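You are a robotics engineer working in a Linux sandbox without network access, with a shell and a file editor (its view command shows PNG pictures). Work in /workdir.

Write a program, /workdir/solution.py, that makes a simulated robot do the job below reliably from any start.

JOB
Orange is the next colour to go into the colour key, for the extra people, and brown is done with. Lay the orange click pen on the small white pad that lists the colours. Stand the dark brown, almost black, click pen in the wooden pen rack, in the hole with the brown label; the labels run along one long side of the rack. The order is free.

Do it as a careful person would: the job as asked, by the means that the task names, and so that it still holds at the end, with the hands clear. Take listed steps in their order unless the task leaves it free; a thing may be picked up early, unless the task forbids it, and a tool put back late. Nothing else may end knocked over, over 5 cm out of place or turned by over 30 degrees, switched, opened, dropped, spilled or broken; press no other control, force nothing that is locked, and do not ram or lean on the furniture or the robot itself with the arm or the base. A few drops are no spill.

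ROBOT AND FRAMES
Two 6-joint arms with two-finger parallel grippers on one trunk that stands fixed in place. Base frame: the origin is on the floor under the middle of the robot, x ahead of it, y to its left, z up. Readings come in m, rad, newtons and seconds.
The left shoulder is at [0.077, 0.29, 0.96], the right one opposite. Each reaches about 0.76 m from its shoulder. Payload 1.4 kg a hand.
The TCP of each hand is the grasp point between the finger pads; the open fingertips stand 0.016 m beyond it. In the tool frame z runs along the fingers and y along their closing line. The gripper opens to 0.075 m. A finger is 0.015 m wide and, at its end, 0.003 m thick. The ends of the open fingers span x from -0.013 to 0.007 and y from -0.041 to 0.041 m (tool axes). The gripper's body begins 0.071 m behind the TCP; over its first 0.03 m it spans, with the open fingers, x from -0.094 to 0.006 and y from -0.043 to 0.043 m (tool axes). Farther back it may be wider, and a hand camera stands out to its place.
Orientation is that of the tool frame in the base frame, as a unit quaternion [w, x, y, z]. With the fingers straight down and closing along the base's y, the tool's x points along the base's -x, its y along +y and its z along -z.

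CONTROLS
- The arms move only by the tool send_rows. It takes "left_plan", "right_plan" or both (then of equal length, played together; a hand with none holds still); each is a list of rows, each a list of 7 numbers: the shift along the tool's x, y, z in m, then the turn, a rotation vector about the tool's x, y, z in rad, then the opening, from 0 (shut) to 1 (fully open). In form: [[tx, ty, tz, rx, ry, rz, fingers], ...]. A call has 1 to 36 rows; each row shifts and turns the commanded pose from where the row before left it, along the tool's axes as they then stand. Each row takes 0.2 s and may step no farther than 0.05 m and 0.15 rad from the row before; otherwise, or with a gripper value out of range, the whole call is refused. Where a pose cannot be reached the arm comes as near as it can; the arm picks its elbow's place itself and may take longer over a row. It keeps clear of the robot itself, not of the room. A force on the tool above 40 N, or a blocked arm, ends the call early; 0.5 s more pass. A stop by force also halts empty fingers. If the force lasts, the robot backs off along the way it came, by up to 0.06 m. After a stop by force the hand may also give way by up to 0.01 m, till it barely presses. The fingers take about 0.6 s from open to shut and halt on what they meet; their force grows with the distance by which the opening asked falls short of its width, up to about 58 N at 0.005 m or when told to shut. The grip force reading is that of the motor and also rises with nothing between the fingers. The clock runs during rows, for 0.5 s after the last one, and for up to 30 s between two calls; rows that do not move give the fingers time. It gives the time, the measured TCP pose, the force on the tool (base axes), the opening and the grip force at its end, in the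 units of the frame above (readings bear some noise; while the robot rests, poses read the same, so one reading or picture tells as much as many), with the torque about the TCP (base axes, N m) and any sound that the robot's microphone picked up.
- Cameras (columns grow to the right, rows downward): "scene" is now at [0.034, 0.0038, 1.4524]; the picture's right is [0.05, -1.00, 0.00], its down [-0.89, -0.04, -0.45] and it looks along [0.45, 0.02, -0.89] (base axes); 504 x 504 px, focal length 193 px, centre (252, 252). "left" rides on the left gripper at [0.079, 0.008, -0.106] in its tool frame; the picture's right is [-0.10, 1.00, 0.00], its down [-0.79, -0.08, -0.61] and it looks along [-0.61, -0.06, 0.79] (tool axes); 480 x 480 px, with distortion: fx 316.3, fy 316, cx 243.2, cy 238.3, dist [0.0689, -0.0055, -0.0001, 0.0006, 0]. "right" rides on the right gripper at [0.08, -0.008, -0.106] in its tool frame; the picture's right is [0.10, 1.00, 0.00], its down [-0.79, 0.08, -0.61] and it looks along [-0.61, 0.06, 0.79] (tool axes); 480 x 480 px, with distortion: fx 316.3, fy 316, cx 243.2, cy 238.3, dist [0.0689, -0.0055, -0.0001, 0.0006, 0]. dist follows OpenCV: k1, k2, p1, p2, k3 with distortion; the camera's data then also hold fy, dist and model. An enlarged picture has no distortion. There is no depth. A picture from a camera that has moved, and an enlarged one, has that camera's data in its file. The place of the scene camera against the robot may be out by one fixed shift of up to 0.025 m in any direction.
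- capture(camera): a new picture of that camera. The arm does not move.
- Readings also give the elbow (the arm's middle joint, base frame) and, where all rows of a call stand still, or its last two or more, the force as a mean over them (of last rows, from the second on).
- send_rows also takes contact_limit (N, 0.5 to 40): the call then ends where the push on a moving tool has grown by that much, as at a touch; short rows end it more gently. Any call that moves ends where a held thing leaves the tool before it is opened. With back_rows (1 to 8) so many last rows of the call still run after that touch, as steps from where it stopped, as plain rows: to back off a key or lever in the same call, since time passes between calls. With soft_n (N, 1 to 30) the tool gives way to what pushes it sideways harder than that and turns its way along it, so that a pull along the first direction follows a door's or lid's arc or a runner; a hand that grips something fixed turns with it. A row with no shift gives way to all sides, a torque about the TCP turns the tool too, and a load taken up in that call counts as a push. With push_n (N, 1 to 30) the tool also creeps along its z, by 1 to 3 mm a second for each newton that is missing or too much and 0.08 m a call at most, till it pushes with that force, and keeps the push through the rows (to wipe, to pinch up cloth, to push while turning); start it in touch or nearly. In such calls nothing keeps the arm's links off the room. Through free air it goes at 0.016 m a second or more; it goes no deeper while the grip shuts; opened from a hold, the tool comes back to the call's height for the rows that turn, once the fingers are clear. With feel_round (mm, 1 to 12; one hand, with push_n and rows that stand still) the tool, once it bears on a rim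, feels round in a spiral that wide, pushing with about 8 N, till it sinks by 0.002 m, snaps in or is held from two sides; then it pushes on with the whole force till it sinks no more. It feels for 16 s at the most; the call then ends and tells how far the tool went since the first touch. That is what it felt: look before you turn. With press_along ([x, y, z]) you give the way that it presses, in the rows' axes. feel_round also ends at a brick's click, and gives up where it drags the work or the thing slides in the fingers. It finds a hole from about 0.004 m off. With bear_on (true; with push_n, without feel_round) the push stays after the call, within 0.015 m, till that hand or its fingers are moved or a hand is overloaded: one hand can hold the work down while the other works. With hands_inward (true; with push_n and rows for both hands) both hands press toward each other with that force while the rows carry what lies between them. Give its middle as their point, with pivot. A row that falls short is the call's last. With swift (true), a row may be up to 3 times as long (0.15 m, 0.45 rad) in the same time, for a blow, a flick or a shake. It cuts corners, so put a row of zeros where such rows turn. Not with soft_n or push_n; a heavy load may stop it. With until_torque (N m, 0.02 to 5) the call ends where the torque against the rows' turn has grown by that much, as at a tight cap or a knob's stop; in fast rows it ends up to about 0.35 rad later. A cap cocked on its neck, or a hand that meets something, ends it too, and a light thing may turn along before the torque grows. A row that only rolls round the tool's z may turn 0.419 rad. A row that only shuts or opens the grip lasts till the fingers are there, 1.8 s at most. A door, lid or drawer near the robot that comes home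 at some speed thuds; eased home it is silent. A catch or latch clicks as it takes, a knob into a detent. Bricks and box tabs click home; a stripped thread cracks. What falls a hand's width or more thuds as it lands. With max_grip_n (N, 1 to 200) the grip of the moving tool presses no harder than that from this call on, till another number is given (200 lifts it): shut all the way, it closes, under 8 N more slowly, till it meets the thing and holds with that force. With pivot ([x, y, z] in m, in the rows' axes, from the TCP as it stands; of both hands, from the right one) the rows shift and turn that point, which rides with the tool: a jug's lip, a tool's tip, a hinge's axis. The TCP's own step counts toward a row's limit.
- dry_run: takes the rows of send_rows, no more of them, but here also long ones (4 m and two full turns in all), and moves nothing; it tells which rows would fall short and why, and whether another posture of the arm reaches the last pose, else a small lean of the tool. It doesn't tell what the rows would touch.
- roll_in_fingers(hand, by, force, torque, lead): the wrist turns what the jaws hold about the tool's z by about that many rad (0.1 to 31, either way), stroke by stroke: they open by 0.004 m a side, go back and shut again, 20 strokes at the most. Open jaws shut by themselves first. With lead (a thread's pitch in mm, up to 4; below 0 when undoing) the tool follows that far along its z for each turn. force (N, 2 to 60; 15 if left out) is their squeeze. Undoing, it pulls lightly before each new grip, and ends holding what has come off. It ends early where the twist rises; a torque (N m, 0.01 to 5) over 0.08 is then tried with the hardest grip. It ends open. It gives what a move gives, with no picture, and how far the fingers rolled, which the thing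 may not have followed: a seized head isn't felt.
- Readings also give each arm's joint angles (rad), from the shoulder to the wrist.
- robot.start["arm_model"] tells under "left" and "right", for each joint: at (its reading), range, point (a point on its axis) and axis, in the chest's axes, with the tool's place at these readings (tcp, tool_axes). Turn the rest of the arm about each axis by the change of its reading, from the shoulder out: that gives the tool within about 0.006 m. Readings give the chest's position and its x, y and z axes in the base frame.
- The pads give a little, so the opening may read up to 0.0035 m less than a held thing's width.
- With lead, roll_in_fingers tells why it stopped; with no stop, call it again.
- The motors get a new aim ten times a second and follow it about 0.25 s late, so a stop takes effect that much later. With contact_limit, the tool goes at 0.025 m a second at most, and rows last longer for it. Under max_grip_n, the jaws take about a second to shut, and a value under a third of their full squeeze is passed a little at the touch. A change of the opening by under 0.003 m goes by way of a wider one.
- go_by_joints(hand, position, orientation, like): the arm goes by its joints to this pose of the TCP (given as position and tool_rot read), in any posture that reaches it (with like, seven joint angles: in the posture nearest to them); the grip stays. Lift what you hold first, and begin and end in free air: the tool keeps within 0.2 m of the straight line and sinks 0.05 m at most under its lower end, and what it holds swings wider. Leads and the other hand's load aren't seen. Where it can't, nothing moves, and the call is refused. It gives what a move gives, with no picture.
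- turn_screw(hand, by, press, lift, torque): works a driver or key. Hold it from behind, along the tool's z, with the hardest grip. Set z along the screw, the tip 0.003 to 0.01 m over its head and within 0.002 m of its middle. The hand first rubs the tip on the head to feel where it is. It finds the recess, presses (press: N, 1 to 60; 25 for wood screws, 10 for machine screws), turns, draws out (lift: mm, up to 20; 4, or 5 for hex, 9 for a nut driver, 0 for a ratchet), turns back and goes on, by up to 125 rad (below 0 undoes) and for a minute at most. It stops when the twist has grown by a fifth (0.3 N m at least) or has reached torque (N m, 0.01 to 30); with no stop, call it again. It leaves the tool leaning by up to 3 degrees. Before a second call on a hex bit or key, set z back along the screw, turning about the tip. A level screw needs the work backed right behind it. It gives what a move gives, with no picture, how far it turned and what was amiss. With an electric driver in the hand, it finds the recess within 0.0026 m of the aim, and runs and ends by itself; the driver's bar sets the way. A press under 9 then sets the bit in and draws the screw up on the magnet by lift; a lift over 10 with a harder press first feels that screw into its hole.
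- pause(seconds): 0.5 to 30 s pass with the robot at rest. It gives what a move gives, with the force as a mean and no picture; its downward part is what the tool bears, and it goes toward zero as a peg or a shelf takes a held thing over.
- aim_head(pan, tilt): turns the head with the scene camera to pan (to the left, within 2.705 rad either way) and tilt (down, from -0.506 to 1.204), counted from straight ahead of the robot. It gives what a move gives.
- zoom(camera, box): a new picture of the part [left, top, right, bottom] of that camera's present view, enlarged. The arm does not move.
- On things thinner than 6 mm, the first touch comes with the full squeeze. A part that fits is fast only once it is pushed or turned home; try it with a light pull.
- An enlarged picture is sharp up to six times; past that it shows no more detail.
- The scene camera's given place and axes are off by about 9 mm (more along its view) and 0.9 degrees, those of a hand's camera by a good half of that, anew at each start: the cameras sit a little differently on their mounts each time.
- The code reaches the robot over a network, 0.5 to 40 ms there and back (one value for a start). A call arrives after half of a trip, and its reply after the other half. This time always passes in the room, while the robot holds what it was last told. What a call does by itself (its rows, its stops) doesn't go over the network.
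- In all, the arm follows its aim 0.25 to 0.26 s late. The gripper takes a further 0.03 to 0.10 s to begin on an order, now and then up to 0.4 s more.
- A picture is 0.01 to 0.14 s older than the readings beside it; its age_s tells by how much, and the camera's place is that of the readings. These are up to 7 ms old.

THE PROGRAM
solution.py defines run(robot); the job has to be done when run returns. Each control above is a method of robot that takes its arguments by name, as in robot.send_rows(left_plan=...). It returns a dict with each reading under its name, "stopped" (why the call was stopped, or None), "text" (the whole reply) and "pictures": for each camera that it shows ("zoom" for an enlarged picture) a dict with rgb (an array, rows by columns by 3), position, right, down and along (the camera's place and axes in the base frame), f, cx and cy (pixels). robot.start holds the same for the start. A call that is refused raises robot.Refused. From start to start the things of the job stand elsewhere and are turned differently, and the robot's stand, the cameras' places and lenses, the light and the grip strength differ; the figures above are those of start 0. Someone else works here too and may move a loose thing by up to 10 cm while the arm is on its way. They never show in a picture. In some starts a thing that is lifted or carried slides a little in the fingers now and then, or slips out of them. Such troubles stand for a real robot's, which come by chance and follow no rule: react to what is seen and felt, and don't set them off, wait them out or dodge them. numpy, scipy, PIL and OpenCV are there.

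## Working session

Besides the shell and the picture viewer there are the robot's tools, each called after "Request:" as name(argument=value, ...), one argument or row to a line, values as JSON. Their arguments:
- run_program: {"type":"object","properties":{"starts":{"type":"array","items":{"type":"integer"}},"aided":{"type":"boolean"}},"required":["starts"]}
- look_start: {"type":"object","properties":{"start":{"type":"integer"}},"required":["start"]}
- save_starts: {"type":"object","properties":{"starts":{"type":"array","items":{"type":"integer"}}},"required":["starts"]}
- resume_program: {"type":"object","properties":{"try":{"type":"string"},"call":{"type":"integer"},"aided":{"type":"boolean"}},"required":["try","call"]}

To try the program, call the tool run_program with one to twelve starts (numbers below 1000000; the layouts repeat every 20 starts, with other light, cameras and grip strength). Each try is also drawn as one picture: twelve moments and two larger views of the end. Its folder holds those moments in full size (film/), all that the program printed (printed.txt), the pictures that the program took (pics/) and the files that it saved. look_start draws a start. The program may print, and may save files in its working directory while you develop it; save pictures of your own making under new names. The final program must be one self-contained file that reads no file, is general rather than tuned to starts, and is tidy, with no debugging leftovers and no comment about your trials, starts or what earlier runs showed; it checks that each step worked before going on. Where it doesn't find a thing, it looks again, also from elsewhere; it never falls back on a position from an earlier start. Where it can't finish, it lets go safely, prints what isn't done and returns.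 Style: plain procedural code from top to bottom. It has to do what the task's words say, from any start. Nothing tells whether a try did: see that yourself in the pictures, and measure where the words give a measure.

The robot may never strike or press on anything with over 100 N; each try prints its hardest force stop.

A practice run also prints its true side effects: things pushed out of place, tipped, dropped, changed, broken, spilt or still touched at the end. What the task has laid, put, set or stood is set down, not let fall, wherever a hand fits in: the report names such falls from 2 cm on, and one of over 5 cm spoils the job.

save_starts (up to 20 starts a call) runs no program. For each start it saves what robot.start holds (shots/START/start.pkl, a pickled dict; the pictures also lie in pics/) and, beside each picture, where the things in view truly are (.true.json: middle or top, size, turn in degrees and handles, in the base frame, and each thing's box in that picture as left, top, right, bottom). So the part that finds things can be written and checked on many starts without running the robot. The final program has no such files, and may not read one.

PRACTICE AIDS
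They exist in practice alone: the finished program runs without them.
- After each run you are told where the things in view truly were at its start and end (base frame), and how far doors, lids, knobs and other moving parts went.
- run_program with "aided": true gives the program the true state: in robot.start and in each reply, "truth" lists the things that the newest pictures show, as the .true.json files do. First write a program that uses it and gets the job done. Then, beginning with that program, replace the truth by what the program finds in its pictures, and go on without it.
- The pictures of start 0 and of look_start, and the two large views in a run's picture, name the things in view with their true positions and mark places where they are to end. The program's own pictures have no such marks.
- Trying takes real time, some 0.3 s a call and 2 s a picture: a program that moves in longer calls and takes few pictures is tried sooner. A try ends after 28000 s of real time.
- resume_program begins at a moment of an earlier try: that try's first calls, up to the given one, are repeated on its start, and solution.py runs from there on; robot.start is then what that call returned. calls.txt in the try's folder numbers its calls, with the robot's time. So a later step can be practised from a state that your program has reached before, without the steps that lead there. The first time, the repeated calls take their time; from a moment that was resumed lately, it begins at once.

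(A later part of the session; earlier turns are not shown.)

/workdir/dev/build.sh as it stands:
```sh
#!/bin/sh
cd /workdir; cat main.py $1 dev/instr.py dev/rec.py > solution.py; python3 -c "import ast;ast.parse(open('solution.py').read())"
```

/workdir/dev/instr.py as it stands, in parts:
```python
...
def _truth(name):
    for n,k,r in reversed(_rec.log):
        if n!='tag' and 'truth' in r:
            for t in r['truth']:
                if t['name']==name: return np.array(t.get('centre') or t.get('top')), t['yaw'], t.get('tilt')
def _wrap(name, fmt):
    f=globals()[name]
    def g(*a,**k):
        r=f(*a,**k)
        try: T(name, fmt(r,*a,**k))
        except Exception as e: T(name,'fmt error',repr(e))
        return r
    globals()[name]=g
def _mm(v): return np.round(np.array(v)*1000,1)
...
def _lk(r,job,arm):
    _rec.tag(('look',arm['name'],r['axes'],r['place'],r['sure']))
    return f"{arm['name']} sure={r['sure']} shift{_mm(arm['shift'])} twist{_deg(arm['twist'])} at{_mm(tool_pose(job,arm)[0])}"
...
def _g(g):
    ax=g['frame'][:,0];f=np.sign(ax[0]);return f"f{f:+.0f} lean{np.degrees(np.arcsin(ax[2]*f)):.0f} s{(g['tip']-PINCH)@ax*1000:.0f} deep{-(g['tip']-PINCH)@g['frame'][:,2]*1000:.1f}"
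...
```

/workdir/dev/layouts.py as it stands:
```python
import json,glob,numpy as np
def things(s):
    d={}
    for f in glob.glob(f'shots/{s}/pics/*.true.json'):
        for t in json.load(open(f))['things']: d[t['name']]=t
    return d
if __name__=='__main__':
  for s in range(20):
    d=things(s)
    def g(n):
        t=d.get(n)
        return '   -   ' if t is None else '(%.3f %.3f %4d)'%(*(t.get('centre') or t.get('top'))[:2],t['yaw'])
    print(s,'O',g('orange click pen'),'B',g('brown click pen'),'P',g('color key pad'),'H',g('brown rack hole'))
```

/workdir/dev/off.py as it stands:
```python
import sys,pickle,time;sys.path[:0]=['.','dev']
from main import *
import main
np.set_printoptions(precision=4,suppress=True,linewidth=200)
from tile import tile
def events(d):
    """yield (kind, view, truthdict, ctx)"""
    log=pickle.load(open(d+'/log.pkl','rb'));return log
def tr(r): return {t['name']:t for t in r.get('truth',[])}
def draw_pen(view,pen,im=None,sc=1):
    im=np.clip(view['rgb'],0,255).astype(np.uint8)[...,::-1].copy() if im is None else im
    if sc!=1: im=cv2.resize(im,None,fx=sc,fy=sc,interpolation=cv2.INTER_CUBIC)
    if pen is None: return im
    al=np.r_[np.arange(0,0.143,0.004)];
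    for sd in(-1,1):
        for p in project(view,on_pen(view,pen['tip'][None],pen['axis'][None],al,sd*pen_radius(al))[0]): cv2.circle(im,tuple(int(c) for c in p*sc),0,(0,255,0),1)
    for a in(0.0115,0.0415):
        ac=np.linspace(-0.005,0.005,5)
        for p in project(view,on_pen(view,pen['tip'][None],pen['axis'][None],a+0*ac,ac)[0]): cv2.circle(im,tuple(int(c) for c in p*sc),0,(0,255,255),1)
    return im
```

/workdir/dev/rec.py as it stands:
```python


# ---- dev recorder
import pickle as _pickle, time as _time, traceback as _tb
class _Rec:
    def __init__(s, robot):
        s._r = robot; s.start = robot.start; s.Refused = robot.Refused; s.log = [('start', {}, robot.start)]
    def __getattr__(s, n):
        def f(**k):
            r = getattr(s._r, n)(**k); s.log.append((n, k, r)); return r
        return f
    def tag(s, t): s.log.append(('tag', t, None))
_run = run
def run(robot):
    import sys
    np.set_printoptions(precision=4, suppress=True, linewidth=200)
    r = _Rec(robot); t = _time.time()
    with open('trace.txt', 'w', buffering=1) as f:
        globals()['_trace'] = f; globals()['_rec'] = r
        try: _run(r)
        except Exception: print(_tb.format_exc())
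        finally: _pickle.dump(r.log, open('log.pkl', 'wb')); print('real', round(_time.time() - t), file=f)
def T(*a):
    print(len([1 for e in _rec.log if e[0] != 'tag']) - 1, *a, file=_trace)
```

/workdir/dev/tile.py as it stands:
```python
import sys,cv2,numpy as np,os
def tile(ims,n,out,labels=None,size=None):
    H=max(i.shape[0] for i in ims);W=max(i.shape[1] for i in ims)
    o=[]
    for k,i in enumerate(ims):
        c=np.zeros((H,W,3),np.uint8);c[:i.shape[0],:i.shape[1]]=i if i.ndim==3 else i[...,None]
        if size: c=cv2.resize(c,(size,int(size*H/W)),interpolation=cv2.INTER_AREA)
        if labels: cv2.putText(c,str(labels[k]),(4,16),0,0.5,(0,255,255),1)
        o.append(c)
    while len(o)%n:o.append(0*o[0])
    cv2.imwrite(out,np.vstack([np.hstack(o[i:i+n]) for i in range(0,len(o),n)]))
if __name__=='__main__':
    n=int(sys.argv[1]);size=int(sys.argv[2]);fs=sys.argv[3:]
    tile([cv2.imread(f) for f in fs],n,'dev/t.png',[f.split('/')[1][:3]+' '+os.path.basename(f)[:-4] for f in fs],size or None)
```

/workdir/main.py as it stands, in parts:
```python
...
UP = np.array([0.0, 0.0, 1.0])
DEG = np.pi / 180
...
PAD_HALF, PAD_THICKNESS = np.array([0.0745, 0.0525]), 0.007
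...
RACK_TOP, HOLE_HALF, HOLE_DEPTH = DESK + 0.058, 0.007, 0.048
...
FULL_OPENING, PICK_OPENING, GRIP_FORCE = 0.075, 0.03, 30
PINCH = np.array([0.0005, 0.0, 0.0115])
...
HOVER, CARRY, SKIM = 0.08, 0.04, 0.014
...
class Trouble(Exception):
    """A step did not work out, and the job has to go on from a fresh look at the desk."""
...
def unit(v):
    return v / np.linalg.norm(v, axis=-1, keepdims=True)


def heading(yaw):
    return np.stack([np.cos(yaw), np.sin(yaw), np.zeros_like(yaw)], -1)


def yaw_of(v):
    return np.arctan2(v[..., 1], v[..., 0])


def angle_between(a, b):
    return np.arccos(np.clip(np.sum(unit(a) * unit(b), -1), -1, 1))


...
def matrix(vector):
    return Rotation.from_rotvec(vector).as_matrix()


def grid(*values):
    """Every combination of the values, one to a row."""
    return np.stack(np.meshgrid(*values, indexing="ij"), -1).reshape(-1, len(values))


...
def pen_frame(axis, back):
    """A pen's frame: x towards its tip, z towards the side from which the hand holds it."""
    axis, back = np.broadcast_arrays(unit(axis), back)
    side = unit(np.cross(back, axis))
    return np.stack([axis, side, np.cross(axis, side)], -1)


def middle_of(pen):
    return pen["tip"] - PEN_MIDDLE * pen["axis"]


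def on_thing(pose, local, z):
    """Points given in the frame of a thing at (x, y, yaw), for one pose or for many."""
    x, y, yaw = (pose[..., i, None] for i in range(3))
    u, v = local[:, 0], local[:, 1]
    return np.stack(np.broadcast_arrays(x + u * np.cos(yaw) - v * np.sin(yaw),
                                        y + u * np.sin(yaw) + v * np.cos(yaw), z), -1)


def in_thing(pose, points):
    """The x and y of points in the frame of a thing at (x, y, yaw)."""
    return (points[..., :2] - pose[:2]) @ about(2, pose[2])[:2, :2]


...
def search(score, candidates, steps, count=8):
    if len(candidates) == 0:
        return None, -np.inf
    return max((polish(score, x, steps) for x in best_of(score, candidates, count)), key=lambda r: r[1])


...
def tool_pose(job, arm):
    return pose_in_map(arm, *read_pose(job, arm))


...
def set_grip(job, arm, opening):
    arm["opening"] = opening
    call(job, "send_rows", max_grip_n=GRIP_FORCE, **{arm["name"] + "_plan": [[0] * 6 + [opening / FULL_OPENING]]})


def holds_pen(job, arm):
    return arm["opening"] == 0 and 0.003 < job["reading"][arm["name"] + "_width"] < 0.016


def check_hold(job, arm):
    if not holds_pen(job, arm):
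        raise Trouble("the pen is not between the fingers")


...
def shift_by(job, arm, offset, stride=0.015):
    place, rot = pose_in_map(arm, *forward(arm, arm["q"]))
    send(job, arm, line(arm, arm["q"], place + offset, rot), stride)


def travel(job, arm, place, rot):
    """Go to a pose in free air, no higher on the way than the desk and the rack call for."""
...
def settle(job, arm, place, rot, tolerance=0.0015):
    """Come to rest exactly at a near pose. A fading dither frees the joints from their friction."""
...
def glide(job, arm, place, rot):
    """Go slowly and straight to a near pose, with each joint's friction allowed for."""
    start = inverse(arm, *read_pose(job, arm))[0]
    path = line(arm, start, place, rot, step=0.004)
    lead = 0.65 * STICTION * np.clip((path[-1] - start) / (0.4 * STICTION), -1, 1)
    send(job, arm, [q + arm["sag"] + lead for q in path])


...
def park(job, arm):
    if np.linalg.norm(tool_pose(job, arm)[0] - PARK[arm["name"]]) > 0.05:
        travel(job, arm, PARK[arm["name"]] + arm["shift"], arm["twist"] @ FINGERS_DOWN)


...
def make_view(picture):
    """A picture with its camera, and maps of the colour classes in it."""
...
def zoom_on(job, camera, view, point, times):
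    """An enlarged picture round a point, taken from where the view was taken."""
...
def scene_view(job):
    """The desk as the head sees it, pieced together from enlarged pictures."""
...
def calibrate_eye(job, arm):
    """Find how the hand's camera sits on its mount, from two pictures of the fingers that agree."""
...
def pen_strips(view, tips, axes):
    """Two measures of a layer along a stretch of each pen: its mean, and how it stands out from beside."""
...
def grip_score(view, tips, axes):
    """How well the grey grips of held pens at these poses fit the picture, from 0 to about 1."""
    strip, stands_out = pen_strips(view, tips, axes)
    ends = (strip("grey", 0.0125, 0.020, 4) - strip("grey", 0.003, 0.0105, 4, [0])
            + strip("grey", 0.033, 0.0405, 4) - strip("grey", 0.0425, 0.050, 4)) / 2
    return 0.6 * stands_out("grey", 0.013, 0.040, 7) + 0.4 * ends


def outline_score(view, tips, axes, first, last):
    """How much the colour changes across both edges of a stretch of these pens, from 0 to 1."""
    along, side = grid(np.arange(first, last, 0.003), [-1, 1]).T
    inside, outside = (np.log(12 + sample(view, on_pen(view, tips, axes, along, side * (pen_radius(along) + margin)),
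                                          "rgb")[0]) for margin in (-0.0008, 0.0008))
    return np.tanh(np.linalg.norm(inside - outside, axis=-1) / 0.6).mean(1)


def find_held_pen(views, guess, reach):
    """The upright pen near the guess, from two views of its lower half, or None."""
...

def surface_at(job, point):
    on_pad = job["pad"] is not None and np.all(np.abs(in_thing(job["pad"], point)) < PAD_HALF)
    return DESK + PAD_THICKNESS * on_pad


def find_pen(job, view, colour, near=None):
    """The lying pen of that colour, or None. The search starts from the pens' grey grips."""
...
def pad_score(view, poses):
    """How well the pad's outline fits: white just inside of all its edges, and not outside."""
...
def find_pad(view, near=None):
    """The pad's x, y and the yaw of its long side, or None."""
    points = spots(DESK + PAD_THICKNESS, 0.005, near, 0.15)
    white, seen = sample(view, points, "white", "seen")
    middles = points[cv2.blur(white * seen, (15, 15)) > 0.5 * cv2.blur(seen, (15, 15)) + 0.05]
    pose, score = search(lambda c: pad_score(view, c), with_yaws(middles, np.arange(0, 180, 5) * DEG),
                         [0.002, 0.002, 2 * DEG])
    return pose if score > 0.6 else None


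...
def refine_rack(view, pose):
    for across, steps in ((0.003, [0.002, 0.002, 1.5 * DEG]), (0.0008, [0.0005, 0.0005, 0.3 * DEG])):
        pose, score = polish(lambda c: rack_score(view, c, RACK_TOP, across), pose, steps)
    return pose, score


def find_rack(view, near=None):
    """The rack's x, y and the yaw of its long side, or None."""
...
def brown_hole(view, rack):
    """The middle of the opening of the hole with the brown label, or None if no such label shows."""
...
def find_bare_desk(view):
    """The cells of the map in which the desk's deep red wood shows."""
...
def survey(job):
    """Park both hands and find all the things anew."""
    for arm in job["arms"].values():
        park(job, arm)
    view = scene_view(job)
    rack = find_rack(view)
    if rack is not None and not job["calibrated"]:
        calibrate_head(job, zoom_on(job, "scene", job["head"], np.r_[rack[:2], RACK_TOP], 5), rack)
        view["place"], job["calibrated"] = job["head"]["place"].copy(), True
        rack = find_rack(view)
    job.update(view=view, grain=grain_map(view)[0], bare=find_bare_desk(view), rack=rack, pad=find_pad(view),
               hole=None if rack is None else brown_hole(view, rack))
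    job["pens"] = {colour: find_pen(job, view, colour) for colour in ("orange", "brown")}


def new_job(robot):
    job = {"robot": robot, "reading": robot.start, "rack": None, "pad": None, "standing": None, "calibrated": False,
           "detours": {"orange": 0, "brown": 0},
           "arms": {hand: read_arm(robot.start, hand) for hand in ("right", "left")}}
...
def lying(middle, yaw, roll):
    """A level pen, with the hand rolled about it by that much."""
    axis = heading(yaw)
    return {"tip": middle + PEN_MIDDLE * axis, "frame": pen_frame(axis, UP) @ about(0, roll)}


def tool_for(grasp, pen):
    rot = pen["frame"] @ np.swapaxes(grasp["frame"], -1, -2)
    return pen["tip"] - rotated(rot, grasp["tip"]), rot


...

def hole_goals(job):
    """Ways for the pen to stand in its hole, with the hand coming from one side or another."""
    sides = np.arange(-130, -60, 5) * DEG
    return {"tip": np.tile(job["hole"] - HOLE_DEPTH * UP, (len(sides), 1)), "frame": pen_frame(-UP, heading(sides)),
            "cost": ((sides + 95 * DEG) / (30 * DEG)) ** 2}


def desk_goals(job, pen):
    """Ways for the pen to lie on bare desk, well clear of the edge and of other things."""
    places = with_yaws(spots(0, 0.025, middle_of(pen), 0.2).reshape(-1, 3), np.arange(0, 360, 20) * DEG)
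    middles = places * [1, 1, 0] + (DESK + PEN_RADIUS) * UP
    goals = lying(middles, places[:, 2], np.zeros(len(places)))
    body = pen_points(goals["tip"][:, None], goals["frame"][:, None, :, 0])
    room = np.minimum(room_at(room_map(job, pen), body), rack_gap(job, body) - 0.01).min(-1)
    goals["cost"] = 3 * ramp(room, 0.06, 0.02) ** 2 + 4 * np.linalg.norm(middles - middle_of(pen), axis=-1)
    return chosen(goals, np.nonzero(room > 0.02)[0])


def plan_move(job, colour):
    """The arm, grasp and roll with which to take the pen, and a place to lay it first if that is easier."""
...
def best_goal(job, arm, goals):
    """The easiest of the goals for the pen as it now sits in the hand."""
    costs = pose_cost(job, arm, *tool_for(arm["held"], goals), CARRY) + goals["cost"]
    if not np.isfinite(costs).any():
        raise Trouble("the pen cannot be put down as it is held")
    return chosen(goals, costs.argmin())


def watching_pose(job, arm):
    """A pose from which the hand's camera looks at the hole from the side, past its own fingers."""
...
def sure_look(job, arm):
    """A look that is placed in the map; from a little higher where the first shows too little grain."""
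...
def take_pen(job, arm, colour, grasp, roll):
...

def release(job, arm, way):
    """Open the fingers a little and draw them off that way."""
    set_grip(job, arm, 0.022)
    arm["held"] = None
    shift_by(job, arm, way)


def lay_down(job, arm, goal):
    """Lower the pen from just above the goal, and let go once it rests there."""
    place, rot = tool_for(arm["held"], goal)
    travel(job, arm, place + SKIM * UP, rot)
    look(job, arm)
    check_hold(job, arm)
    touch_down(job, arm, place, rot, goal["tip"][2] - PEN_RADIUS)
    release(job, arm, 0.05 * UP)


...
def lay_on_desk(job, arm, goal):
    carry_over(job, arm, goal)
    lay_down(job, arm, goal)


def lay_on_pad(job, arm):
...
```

```bash
cd /workdir; cat >> dev/off.py <<'E'
def looks(log):
    """hand views with their registered pose and a rebuilt seen mask"""
    last=None;i=0
    for n,k,r in log:
        if n!='tag': i+=1
        if n=='capture': last=(i-1,r)
        if n=='tag' and k[0]=='look':
            v=dict(make_view(last[1]['pictures'][k[1]]),axes=k[2],place=k[3],sure=k[4])
            if len(k)>5: v['seen']=k[5].astype(np.float32)
            yield last[0],v,tr(last[1])
def surveys(log):
    i=0;z=[]
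    for n,k,r in log:
        if n!='tag': i+=1
        if n=='zoom' and k['camera']=='scene' and k['box'][2]-k['box'][0]==126: z.append(r)
        if n=='tag' and k[0]=='survey':
            t=[r['pictures']['zoom'] for r in z[-6:]];T={}
            for r in z[-6:]: T.update(tr(r))
            rgb=np.vstack([np.hstack([x['rgb'] for x in t[j:j+3]]) for j in(0,3)])
            yield i-1,dict(make_view(dict(t[0],rgb=rgb)),axes=k[1],place=k[2]),T,k
E
sed -i "s/r\['place'\],r\['sure'\]))/r['place'],r['sure'],r['seen']>0))/" dev/instr.py
cat > dev/t2.py <<'E'
from off import *
log=events('runs/009_start3')
ims=[]
for i,v,T in looks(log):
    if i in(30,32,34):
        v['seen'][240:]=0
        p=np.array([0.5925,-0.2511,5*DEG]);print(i,pad_score(v,p[None]),find_pad(v,p))
        ims+=[(v['white']*255).astype(np.uint8)]
        print(v['rgb'][50,330],v['rgb'][200,300],v['rgb'][200,170])
for i,v,T,k in surveys(log):
    b=find_bare_desk(v);ims.append(cv2.resize((b*255).astype(np.uint8),None,fx=.4,fy=.4,interpolation=cv2.INTER_AREA)[::-1,::-1])
    for c in('orange','brown'): print(find_pen({'pad':k[5]},v,c))
tile(ims,3,'dev/t.png',size=400)
E
python3 dev/t2.py
```

```text
30 [0.7831] None
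[212.4397 206.56   205.9505] [199.9857 193.3141 191.6541] [214.675  208.1497 207.1683]
32 [0.8903] [ 0.5925 -0.2511  0.0873]
[230.2306 223.3878 222.8814] [111.4922  57.1553  31.069 ] [120.3255  64.8705  37.2027]
34 [0.8587] None
[180.9701 175.966  175.2547] [175.9139 170.102  168.3996] [150.1604 144.9232 142.5199]
{'tip': array([0.4448, 0.0557, 0.765 ]), 'axis': array([0.0523, 0.9986, 0.    ])}
{'tip': array([0.2775, 0.1241, 0.765 ]), 'axis': array([-0.5749,  0.8182,  0.    ])}
{'tip': array([ 0.6573, -0.2435,  0.772 ]), 'axis': array([0.9961, 0.0888, 0.    ])}
{'tip': array([0.2776, 0.1239, 0.765 ]), 'axis': array([-0.5763,  0.8173,  0.    ])}
```

View /workdir/dev/t.png

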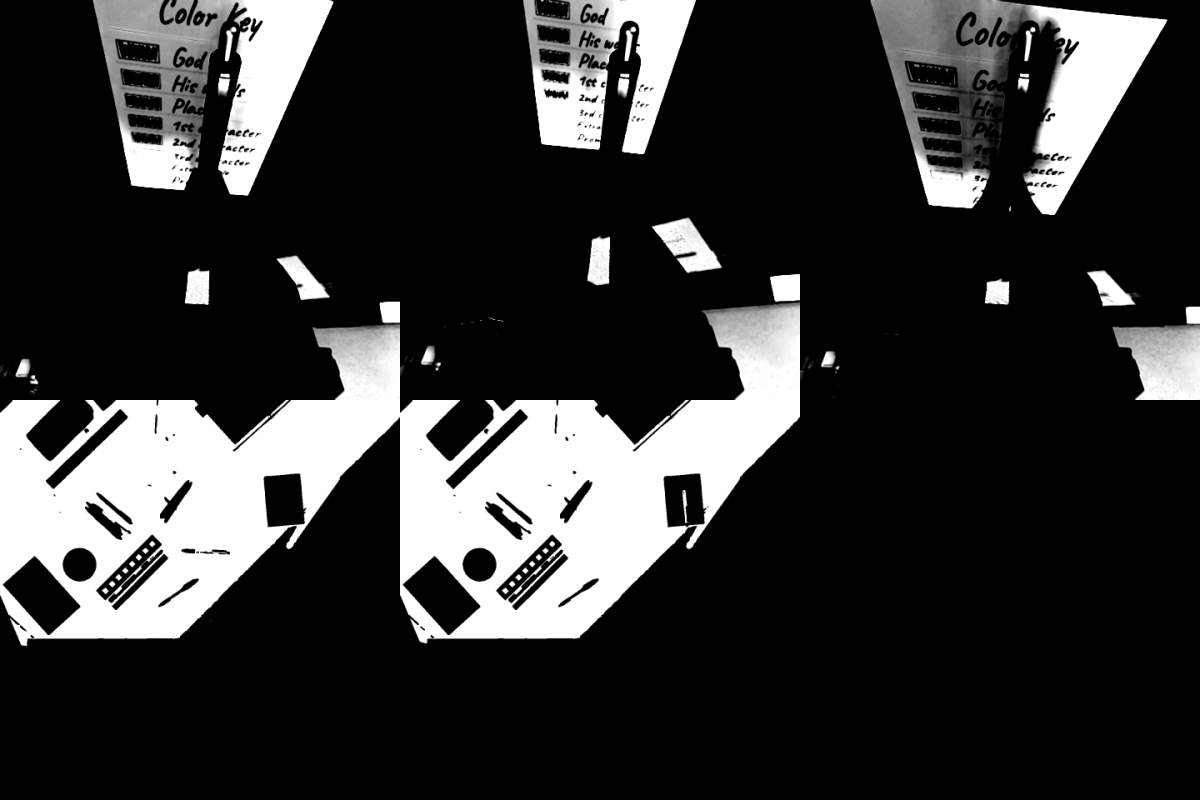

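```bash
cd /workdir; python3 - <<'E'
import sys;sys.path.insert(0,'dev')
from layouts import things
import collections
S=collections.defaultdict(list)
for s in range(20):
    for n,t in things(s).items():
        if 'size' in t and 'centre' in t: S[n].append((t['size'],t['centre']))
import numpy as np
for n,v in S.items():
    c=np.array([x[1] for x in v]);print(n,len(v),v[0][0],c.min(0)[:2],c.max(0)[:2])
E
```

```text
orange click pen 20 [0.134, 0.01, 0.01] [ 0.356 -0.189] [0.586 0.04 ]
color key pad 20 [0.105, 0.149, 0.007] [ 0.482 -0.355] [ 0.655 -0.081]
brown click pen 20 [0.134, 0.01, 0.01] [ 0.285 -0.156] [0.497 0.085]
pen rack 20 [0.22, 0.072, 0.058] [0.297 0.113] [0.403 0.255]
coaster 14 [0.1, 0.1, 0.006] [0.368 0.276] [0.438 0.382]
lime green click pen 2 [0.134, 0.01, 0.01] [0.557 0.014] [0.627 0.085]
blue click pen 1 [0.134, 0.01, 0.01] [0.635 0.097] [0.635 0.097]
notepad 1 [0.127, 0.201, 0.006] [0.347 0.495] [0.347 0.495]
red click pen 2 [0.134, 0.01, 0.01] [0.507 0.219] [0.507 0.219]
```

```bash
cd /workdir; python3 - <<'E'
s=open('main.py').read()
s=s.replace('''    middles = points[cv2.blur(white * seen, (15, 15)) > 0.5 * cv2.blur(seen, (15, 15)) + 0.05]
''','''    blank = cv2.morphologyEx(white * seen, cv2.MORPH_CLOSE, np.ones((5, 5)))
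    middles = points[cv2.blur(blank, (15, 15)) > 0.5 * cv2.blur(seen, (15, 15)) + 0.05]
''')
old=s[s.index("def hole_goals(job):"):s.index("def desk_goals(")]
s=s.replace(old,'''def hole_goals(job):
    """Ways for the pen to stand in its hole: the side that the hand comes from, and how near the bottom."""
    side, short = grid(np.arange(-130, -60, 5) * DEG, [0.001, 0.007, 0.014]).T
    return {"tip": job["hole"] + (short - HOLE_DEPTH)[:, None] * UP, "frame": pen_frame(-UP, heading(side)),
            "cost": ((side + 95 * DEG) / (30 * DEG)) ** 2 + short / 0.005}


''')
s=s.replace('''def surface_at(''','''def standing_score(view, hole):
    """How well a dark pen that stands in the hole, leaning as it may, fits the picture."""
    def score(x):
        axes = unit(x @ np.eye(3)[:2] - UP)
        tips = hole + (HOLE_DEPTH + 0.012) * axes * [1, 1, 0] / 2 * 1.4 - HOLE_DEPTH * UP
        dark = pen_strips(view, tips, axes)[1]("dark", 0.052, 0.130, 16)
        return (outline_score(view, tips, axes, 0.052, 0.130) + dark) / 2

    return search(score, grid(*[np.arange(-0.2, 0.21, 0.01)] * 2), [0.004, 0.004], count=3)[1]


def surface_at(''')
old=s[s.index("def release(job, arm, way):"):s.index("def lay_down(")]
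s=s.replace(old,'''def release(job, arm, opening, way):
    """Open the fingers and draw them off that way."""
    set_grip(job, arm, opening)
    arm["held"] = None
    shift_by(job, arm, way)


''').replace("release(job, arm, 0.05 * UP)","release(job, arm, 0.022, 0.05 * UP)")
s+='''

def watch_hole(job, side_view):
    """Enlarged views of the hole from the head and from the side, or None if the rack has been moved."""
    top = zoom_on(job, "scene", job["head"], job["hole"] + 0.02 * UP, 6)
    rack, score = refine_rack(top, job["rack"])
    hole = brown_hole(top, rack)
    if score < 0.3 or hole is None or np.linalg.norm(hole - job["hole"]) > 0.012:
        return None
    job.update(rack=rack, hole=hole)
    side = zoom_on(job, "left", side_view, hole + 0.03 * UP, 2)
    from_side, score = refine_rack(side, rack)
    if score > 0.2:
        side["place"] -= on_thing(from_side, in_thing(rack, hole[None]), RACK_TOP)[0] - hole
    return top, side


def measure_held_pen(job, arm, views):
    """Find the upright pen, and bring the arm's errors and the pen's seat in the fingers up to date."""
    (place, rot), held = tool_pose(job, arm), arm["held"]
    guess = {"tip": place + rot @ held["tip"], "axis": rot @ held["frame"][:, 0]}
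    pen = find_held_pen(views, guess, 0.015) or find_held_pen(views, guess, 0.04)
    if pen is None:
        raise Trouble("the brown pen does not show above the rack")
    axis = unit(pen["axis"] @ rot * [1, 0, 1])
    turn = matrix(np.cross(rot @ axis, pen["axis"]))
    pinch = place + turn @ rot @ PINCH
    held.update(tip=PINCH + axis * ((pen["tip"] - pinch) @ pen["axis"]), frame=pen_frame(axis, -UP))
    arm["twist"] = turn @ arm["twist"]
    arm["shift"] = arm["shift"] + pen["tip"] - place - turn @ rot @ held["tip"]
    return pen


def lower_into_hole(job, arm, side_view):
    """Steer the pen down to the bottom of its hole. Gives False if the rack is no longer there."""
    def pose(height):
        return tool_for(arm["held"], dict(goal, tip=job["hole"] + height * UP))

    goal = best_goal(job, arm, hole_goals(job))
    if watch_hole(job, side_view) is None:
        return False
    travel(job, arm, *pose(0.035))
    for attempt in range(10):
        check_hold(job, arm)
        views = watch_hole(job, side_view)
        if views is None:
            return False
        pen = measure_held_pen(job, arm, views)
        height, off = pen["tip"][2] - RACK_TOP, np.linalg.norm((pen["tip"] - job["hole"])[:2])
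        tilt, leeway = angle_between(pen["axis"], -UP), 1 + attempt / 6
        if height < -0.006 and off < 0.005 and tilt < 5 * DEG:
            break
        if 0.002 < height < 0.014 and off < 0.0015 * leeway and tilt < 1.5 * DEG * leeway:
            glide(job, arm, *pose(-0.013))
            continue
        if height < 0.002:
            shift_by(job, arm, (0.012 - height) * UP)
        goal = best_goal(job, arm, hole_goals(job))
        settle(job, arm, *pose(0.008), tolerance=0.001)
    else:
        raise Trouble("the pen does not line up with its hole")
    place, rot = pose(best_goal(job, arm, hole_goals(job))["tip"][2] - RACK_TOP)
    glide(job, arm, place, rot)
    check_hold(job, arm)
    if tool_pose(job, arm)[0][2] > place[2] + 0.01:
        raise Trouble("the pen does not go down into its hole")
    return True


def start_watching(job):
    left = job["arms"]["left"]
    left["opening"] = FULL_OPENING
    travel(job, left, *watching_pose(job, left))
    return sure_look(job, left)


def back_off(job, arm):
    """Take the pen up and back, and hold it level above the place where it lay."""
    shift_by(job, arm, (HOLE_DEPTH + 0.01) * UP)
    pen = arm["held"]["from"]
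    place, rot = tool_for(arm["held"], lying(middle_of(pen), yaw_of(pen["axis"]), 0.0))
    travel(job, arm, place + HOVER * UP, rot)


def stand_in_rack(job, arm, side_view):
    while not lower_into_hole(job, arm, side_view):
        old = job["hole"]
        back_off(job, arm)
        park(job, job["arms"]["left"])
        view = scene_view(job)
        rack = find_rack(view)
        job.update(rack=job["rack"] if rack is None else rack, hole=None if rack is None else brown_hole(view, rack))
        if job["hole"] is None or np.linalg.norm(job["hole"] - old) < 0.004:
            raise Trouble("the brown label does not show")
        side_view = start_watching(job)
    job["standing"] = job["hole"]
    release(job, arm, 0.036, -0.06 * tool_pose(job, arm)[1][:, 2])


def move_pen(job, colour):
    """Take the pen to its place, or else to where it can be taken better."""
    if any(thing is None for thing in (job["pens"][colour], job["pad" if colour == "orange" else "hole"])):
        raise Trouble(f"the {colour} pen or its place is not to be seen")
    arm, grasp, roll, stop = plan_move(job, colour)
    side_view = start_watching(job) if colour == "brown" and stop is None else None
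    take_pen(job, arm, colour, grasp, roll)
    if stop is not None:
        job["detours"][colour] += 1
        lay_on_desk(job, arm, stop)
    elif colour == "orange":
        lay_on_pad(job, arm)
    else:
        stand_in_rack(job, arm, side_view)


def free_hands(job):
    """Lay down a pen that is still in a hand, and open fingers that are shut."""
    for arm in job["arms"].values():
        if arm["held"] is not None and holds_pen(job, arm):
            if abs((tool_pose(job, arm)[1] @ arm["held"]["frame"])[2, 0]) > 0.5:
                back_off(job, arm)
            lay_on_desk(job, arm, best_goal(job, arm, desk_goals(job, arm["held"]["from"])))
        elif arm["opening"] == 0:
            release(job, arm, PICK_OPENING, 0.04 * UP)


def is_done(job, colour):
    pen = job["pens"][colour]
    if colour == "brown":
        return job["standing"] is not None
    return (pen is not None and job["pad"] is not None
            and np.all(np.abs(in_thing(job["pad"], middle_of(pen))) < PAD_HALF - 0.028))


def run(robot):
    job = new_job(robot)
    tries, undone = {"orange": 0, "brown": 0}, ["orange", "brown"]
    for _ in range(24):
        try:
            free_hands(job)
            survey(job)
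            undone = [colour for colour in tries if not is_done(job, colour)]
            open_tasks = [colour for colour in undone if tries[colour] < 8]
            if not open_tasks:
                break
            colour = min(open_tasks, key=lambda c: tries[c] // 3)
            tries[colour] += 1
            for arm in job["arms"].values():
                if arm["eye"] is None:
                    calibrate_eye(job, arm)
            move_pen(job, colour)
        except Trouble as trouble:
            print(f"Looking again, as {trouble}.")
    for colour in undone:
        print(f"Not done: the {colour} pen is not in its place.")
'''
s=s.replace('''    job["pens"] = {colour: find_pen(job, view, colour) for colour in ("orange", "brown")}
''','''    job["pens"] = {colour: find_pen(job, view, colour) for colour in ("orange", "brown")}
    if job["pens"]["brown"] is not None or job["hole"] is None or standing_score(view, job["hole"]) < 0.2:
        job["standing"] = None
    else:
        job["standing"] = job["hole"]
''')
open('main.py','w').write(s)
E
cat >> dev/instr.py <<'E'
_wrap('standing_score',lambda r,*a:f"{r:.2f}")
def _mh(r,job,arm,views):
    _rec.tag(('held',[(v['axes'],v['place'].copy()) for v in views],r,job['hole']))
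    c=_truth('brown click pen')[0]-np.r_[_truth('brown rack hole')[0][:2],RACK_TOP] if _truth('brown click pen') else None
    return f"tip{_mm(r['tip']-job['hole'])} tilt{np.round(r['axis'][:2]/DEG,1)} err{None if c is None else _mm(r['tip']-0.067*r['axis']-job['hole']-c)} g{[round(float(grip_score(v,r['tip'][None],r['axis'][None])[0]),2) for v in views]} {_g(arm['held'])} shift{_mm(arm['shift'])}"
_wrap('measure_held_pen',_mh)
E
dev/build.sh
```

```text
(no output)
```

Request:
run_program(
  starts=[3,1],
  aided=true,
)

```text
start 3: the program ran to its end; ended at 490 s after 194 calls; force stops 1, the hardest at 40 N; side effects: pen red was pushed out of place; pen rack was pushed out of place; pen purple was pushed out of place; pen teal was pushed out of place; picture: runs/010_start3/film.png
truly, at the start (base frame, m): orange click pen middle [0.441, -0.024, 0.765], turned 87.0 degrees; color key pad middle [0.593, -0.262, 0.763], turned 95.0 degrees; brown click pen middle [0.316, 0.056, 0.765], turned 124.0 degrees; brown rack hole top [0.377, 0.175, 0.77], turned -45.0 degrees; pen rack middle [0.368, 0.184, 0.789], turned -45.0 degrees; brown pen clip middle [0.341, 0.019, 0.772], turned to -0.0 degrees (shut 0.0, open 9.0); orange pen button middle [0.437, -0.088, 0.765], slid to -0.0 (shut 0.0, open 0.008); brown pen button middle [0.352, 0.003, 0.765], slid to -0.0 (shut 0.0, open 0.008); orange pen clip middle [0.438, -0.069, 0.772], turned to -0.0 degrees (shut 0.0, open 9.0); red pen button middle [0.503, 0.204, 0.765], slid to -0.0 (shut 0.0, open 0.008); lime green pen button middle [0.539, 0.085, 0.765], slid to -0.0 (shut 0.0, open 0.008); green pen button middle [0.532, 0.199, 0.765], slid to 0.0035 (shut 0.0, open 0.008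); blue pen button middle [0.551, 0.099, 0.765], slid to 0.0035 (shut 0.0, open 0.008); coaster middle [0.403, 0.346, 0.763], turned -45.0 degrees; blue pen clip middle [0.56, 0.084, 0.769], turned to -0.0 degrees (shut 0.0, open 9.0); green pen clip middle [0.547, 0.207, 0.769], turned to -0.0 degrees (shut 0.0, open 9.0)
truly, at the end (base frame, m): orange click pen middle [0.591, -0.262, 0.772], turned 4.0 degrees; color key pad middle [0.593, -0.263, 0.763], turned 95.0 degrees; brown click pen middle [0.395, 0.28, 0.836], turned -79.0 degrees; brown rack hole top [0.396, 0.275, 0.77], turned -33.0 degrees; notepad middle [0.311, 0.46, 0.763], turned -48.0 degrees; yellow pencil middle [0.229, 0.533, 0.763], turned 48.0 degrees; eraser middle [0.156, 0.552, 0.766], turned 35.0 degrees; coaster middle [0.412, 0.367, 0.763], turned -52.0 degrees; pen rack middle [0.385, 0.282, 0.789], turned -33.0 degrees; teal pen clip middle [0.499, 0.291, 0.762], turned to -0.0 degrees (shut 0.0, open 9.0); teal pen button middle [0.489, 0.272, 0.765], slid to -0.0 (shut 0.0, open 0.008); purple pen clip middle [0.512, 0.279, 0.772], turned to -0.0 degrees (shut 0.0, open 9.0); purple pen button middle [0.498, 0.266, 0.765], slid to -0.0 (shut 0.0, open 0.008); teal click pen middle [0.536, 0.316, 0.765], turned 43.0 degrees; purple click pen middle [0.544, 0.31, 0.765], turned 43.0 degrees
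truly, parts that move: brown pen clip turns from 0 (shut) to 9 (open) degrees: -0 at the start, -0 to -0 on the way, -0 at the end; orange pen button slides from 0 (shut) to 8 (open) mm: -0 at the start, -0 to -0 on the way, -0 at the end; brown pen button slides from 0 (shut) to 8 (open) mm: -0 at the start, -0 to -0 on the way, -0 at the end; orange pen clip turns from 0 (shut) to 9 (open) degrees: -0 at the start, -0 to -0 on the way, -0 at the end; red pen button slides from 0 (shut) to 8 (open) mm: -0 at the start, -0 to -0 on the way, -0 at the end; lime green pen button slides from 0 (shut) to 8 (open) mm: -0 at the start, -0 to -0 on the way, -0 at the end; green pen button slides from 0 (shut) to 8 (open) mm: 3.5 at the start, 3.5 to 3.5 on the way, 3.5 at the end; blue pen button slides from 0 (shut) to 8 (open) mm: 3.5 at the start, 3.5 to 3.5 on the way, 3.5 at the end
Looking again, as the brown label does not show.
Looking again, as the left arm stopped: stopped in row 1 (left hand): the force on the tool passed its limit at 40 N (the readings are from after the stop); the commanded pose is now the measured one.
Looking again, as the pen is not between the fingers.
Looking again, as the brown pen or its place is not to be seen.
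Looking again, as the brown pen or its place is not to be seen.
Looking again, as the brown pen or its place is not to be seen.
Not done: the brown pen is not in its place.

start 1: the program ran to its end; ended at 452 s after 164 calls; force stops 0; side effects: none; picture: runs/010_start1/film.png
truly, at the start (base frame, m): orange click pen middle [0.49, -0.087, 0.765], turned -58.0 degrees; color key pad middle [0.64, -0.278, 0.763], turned 42.0 degrees; brown click pen middle [0.443, 0.029, 0.765], turned -151.0 degrees; brown rack hole top [0.377, 0.175, 0.77], turned -45.0 degrees; pen rack middle [0.368, 0.184, 0.789], turned -45.0 degrees; brown pen clip middle [0.482, 0.051, 0.772], turned to -0.0 degrees (shut 0.0, open 9.0); orange pen clip middle [0.467, -0.049, 0.772], turned to -0.0 degrees (shut 0.0, open 9.0); brown pen button middle [0.499, 0.06, 0.765], slid to -0.0 (shut 0.0, open 0.008); orange pen button middle [0.457, -0.033, 0.765], slid to -0.0 (shut 0.0, open 0.008); teal pen button middle [0.487, 0.231, 0.765], slid to -0.0 (shut 0.0, open 0.008); purple pen button middle [0.5, 0.229, 0.765], slid to -0.0 (shut 0.0, open 0.008); red pen clip middle [0.512, 0.222, 0.771], turned to -0.0 degrees (shut 0.0, open 9.0); lime green pen button middle [0.539, 0.085, 0.765], slid to -0.0 (shut 0.0, open 0.008); teal pen clip middle [0.495, 0.249, 0.769], turned to -0.0 degrees (shut 0.0, open 9.0); blue pen button middle [0.551, 0.099, 0.765], slid to 0.0035 (shut 0.0, open 0.008); purple pen clip middle [0.518, 0.239, 0.769], turned to -0.0 degrees (shut 0.0, open 9.0)
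truly, at the end (base frame, m): orange click pen middle [0.63, -0.285, 0.772], turned -48.0 degrees; color key pad middle [0.639, -0.279, 0.763], turned 42.0 degrees; brown click pen middle [0.374, 0.175, 0.837], turned -43.0 degrees; brown rack hole top [0.377, 0.175, 0.77], turned -45.0 degrees; notepad middle [0.311, 0.46, 0.763], turned -48.0 degrees; yellow pencil middle [0.229, 0.533, 0.763], turned 48.0 degrees; coaster middle [0.403, 0.346, 0.763], turned -45.0 degrees; pen rack middle [0.368, 0.184, 0.789], turned -45.0 degrees; teal pen clip middle [0.495, 0.249, 0.769], turned to -0.0 degrees (shut 0.0, open 9.0); teal pen button middle [0.487, 0.231, 0.765], slid to -0.0 (shut 0.0, open 0.008); teal click pen middle [0.529, 0.279, 0.765], turned 49.0 degrees; purple pen button middle [0.5, 0.229, 0.765], slid to -0.0 (shut 0.0, open 0.008); purple click pen middle [0.543, 0.276, 0.765], turned 48.0 degrees; purple pen clip middle [0.518, 0.239, 0.769], turned to -0.0 degrees (shut 0.0, open 9.0); red pen clip middle [0.512, 0.222, 0.771], turned to -0.0 degrees (shut 0.0, open 9.0); red click pen middle [0.543, 0.255, 0.765], turned 52.0 degrees
truly, parts that move: brown pen clip turns from 0 (shut) to 9 (open) degrees: -0 at the start, -0 to -0 on the way, -0 at the end; orange pen clip turns from 0 (shut) to 9 (open) degrees: -0 at the start, -0 to -0 on the way, -0 at the end; brown pen button slides from 0 (shut) to 8 (open) mm: -0 at the start, -0 to -0 on the way, -0 at the end; orange pen button slides from 0 (shut) to 8 (open) mm: -0 at the start, -0 to -0 on the way, -0 at the end; teal pen button slides from 0 (shut) to 8 (open) mm: -0 at the start, -0 to -0 on the way, -0 at the end; purple pen button slides from 0 (shut) to 8 (open) mm: -0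 at the start, -0 to -0 on the way, -0 at the end; red pen clip turns from 0 (shut) to 9 (open) degrees: -0 at the start, -0 to -0 on the way, -0 at the end; lime green pen button slides from 0 (shut) to 8 (open) mm: -0 at the start, -0 to -0 on the way, -0 at the end
Looking again, as the brown pen is not where it was.
Looking again, as the brown pen is not where it was.
Looking again, as the brown pen is not where it was.
Looking again, as the brown pen is not where it was.
Looking again, as the brown pen is not where it was.
Looking again, as the brown pen is not where it was.
Not done: the brown pen is not in its place.
```

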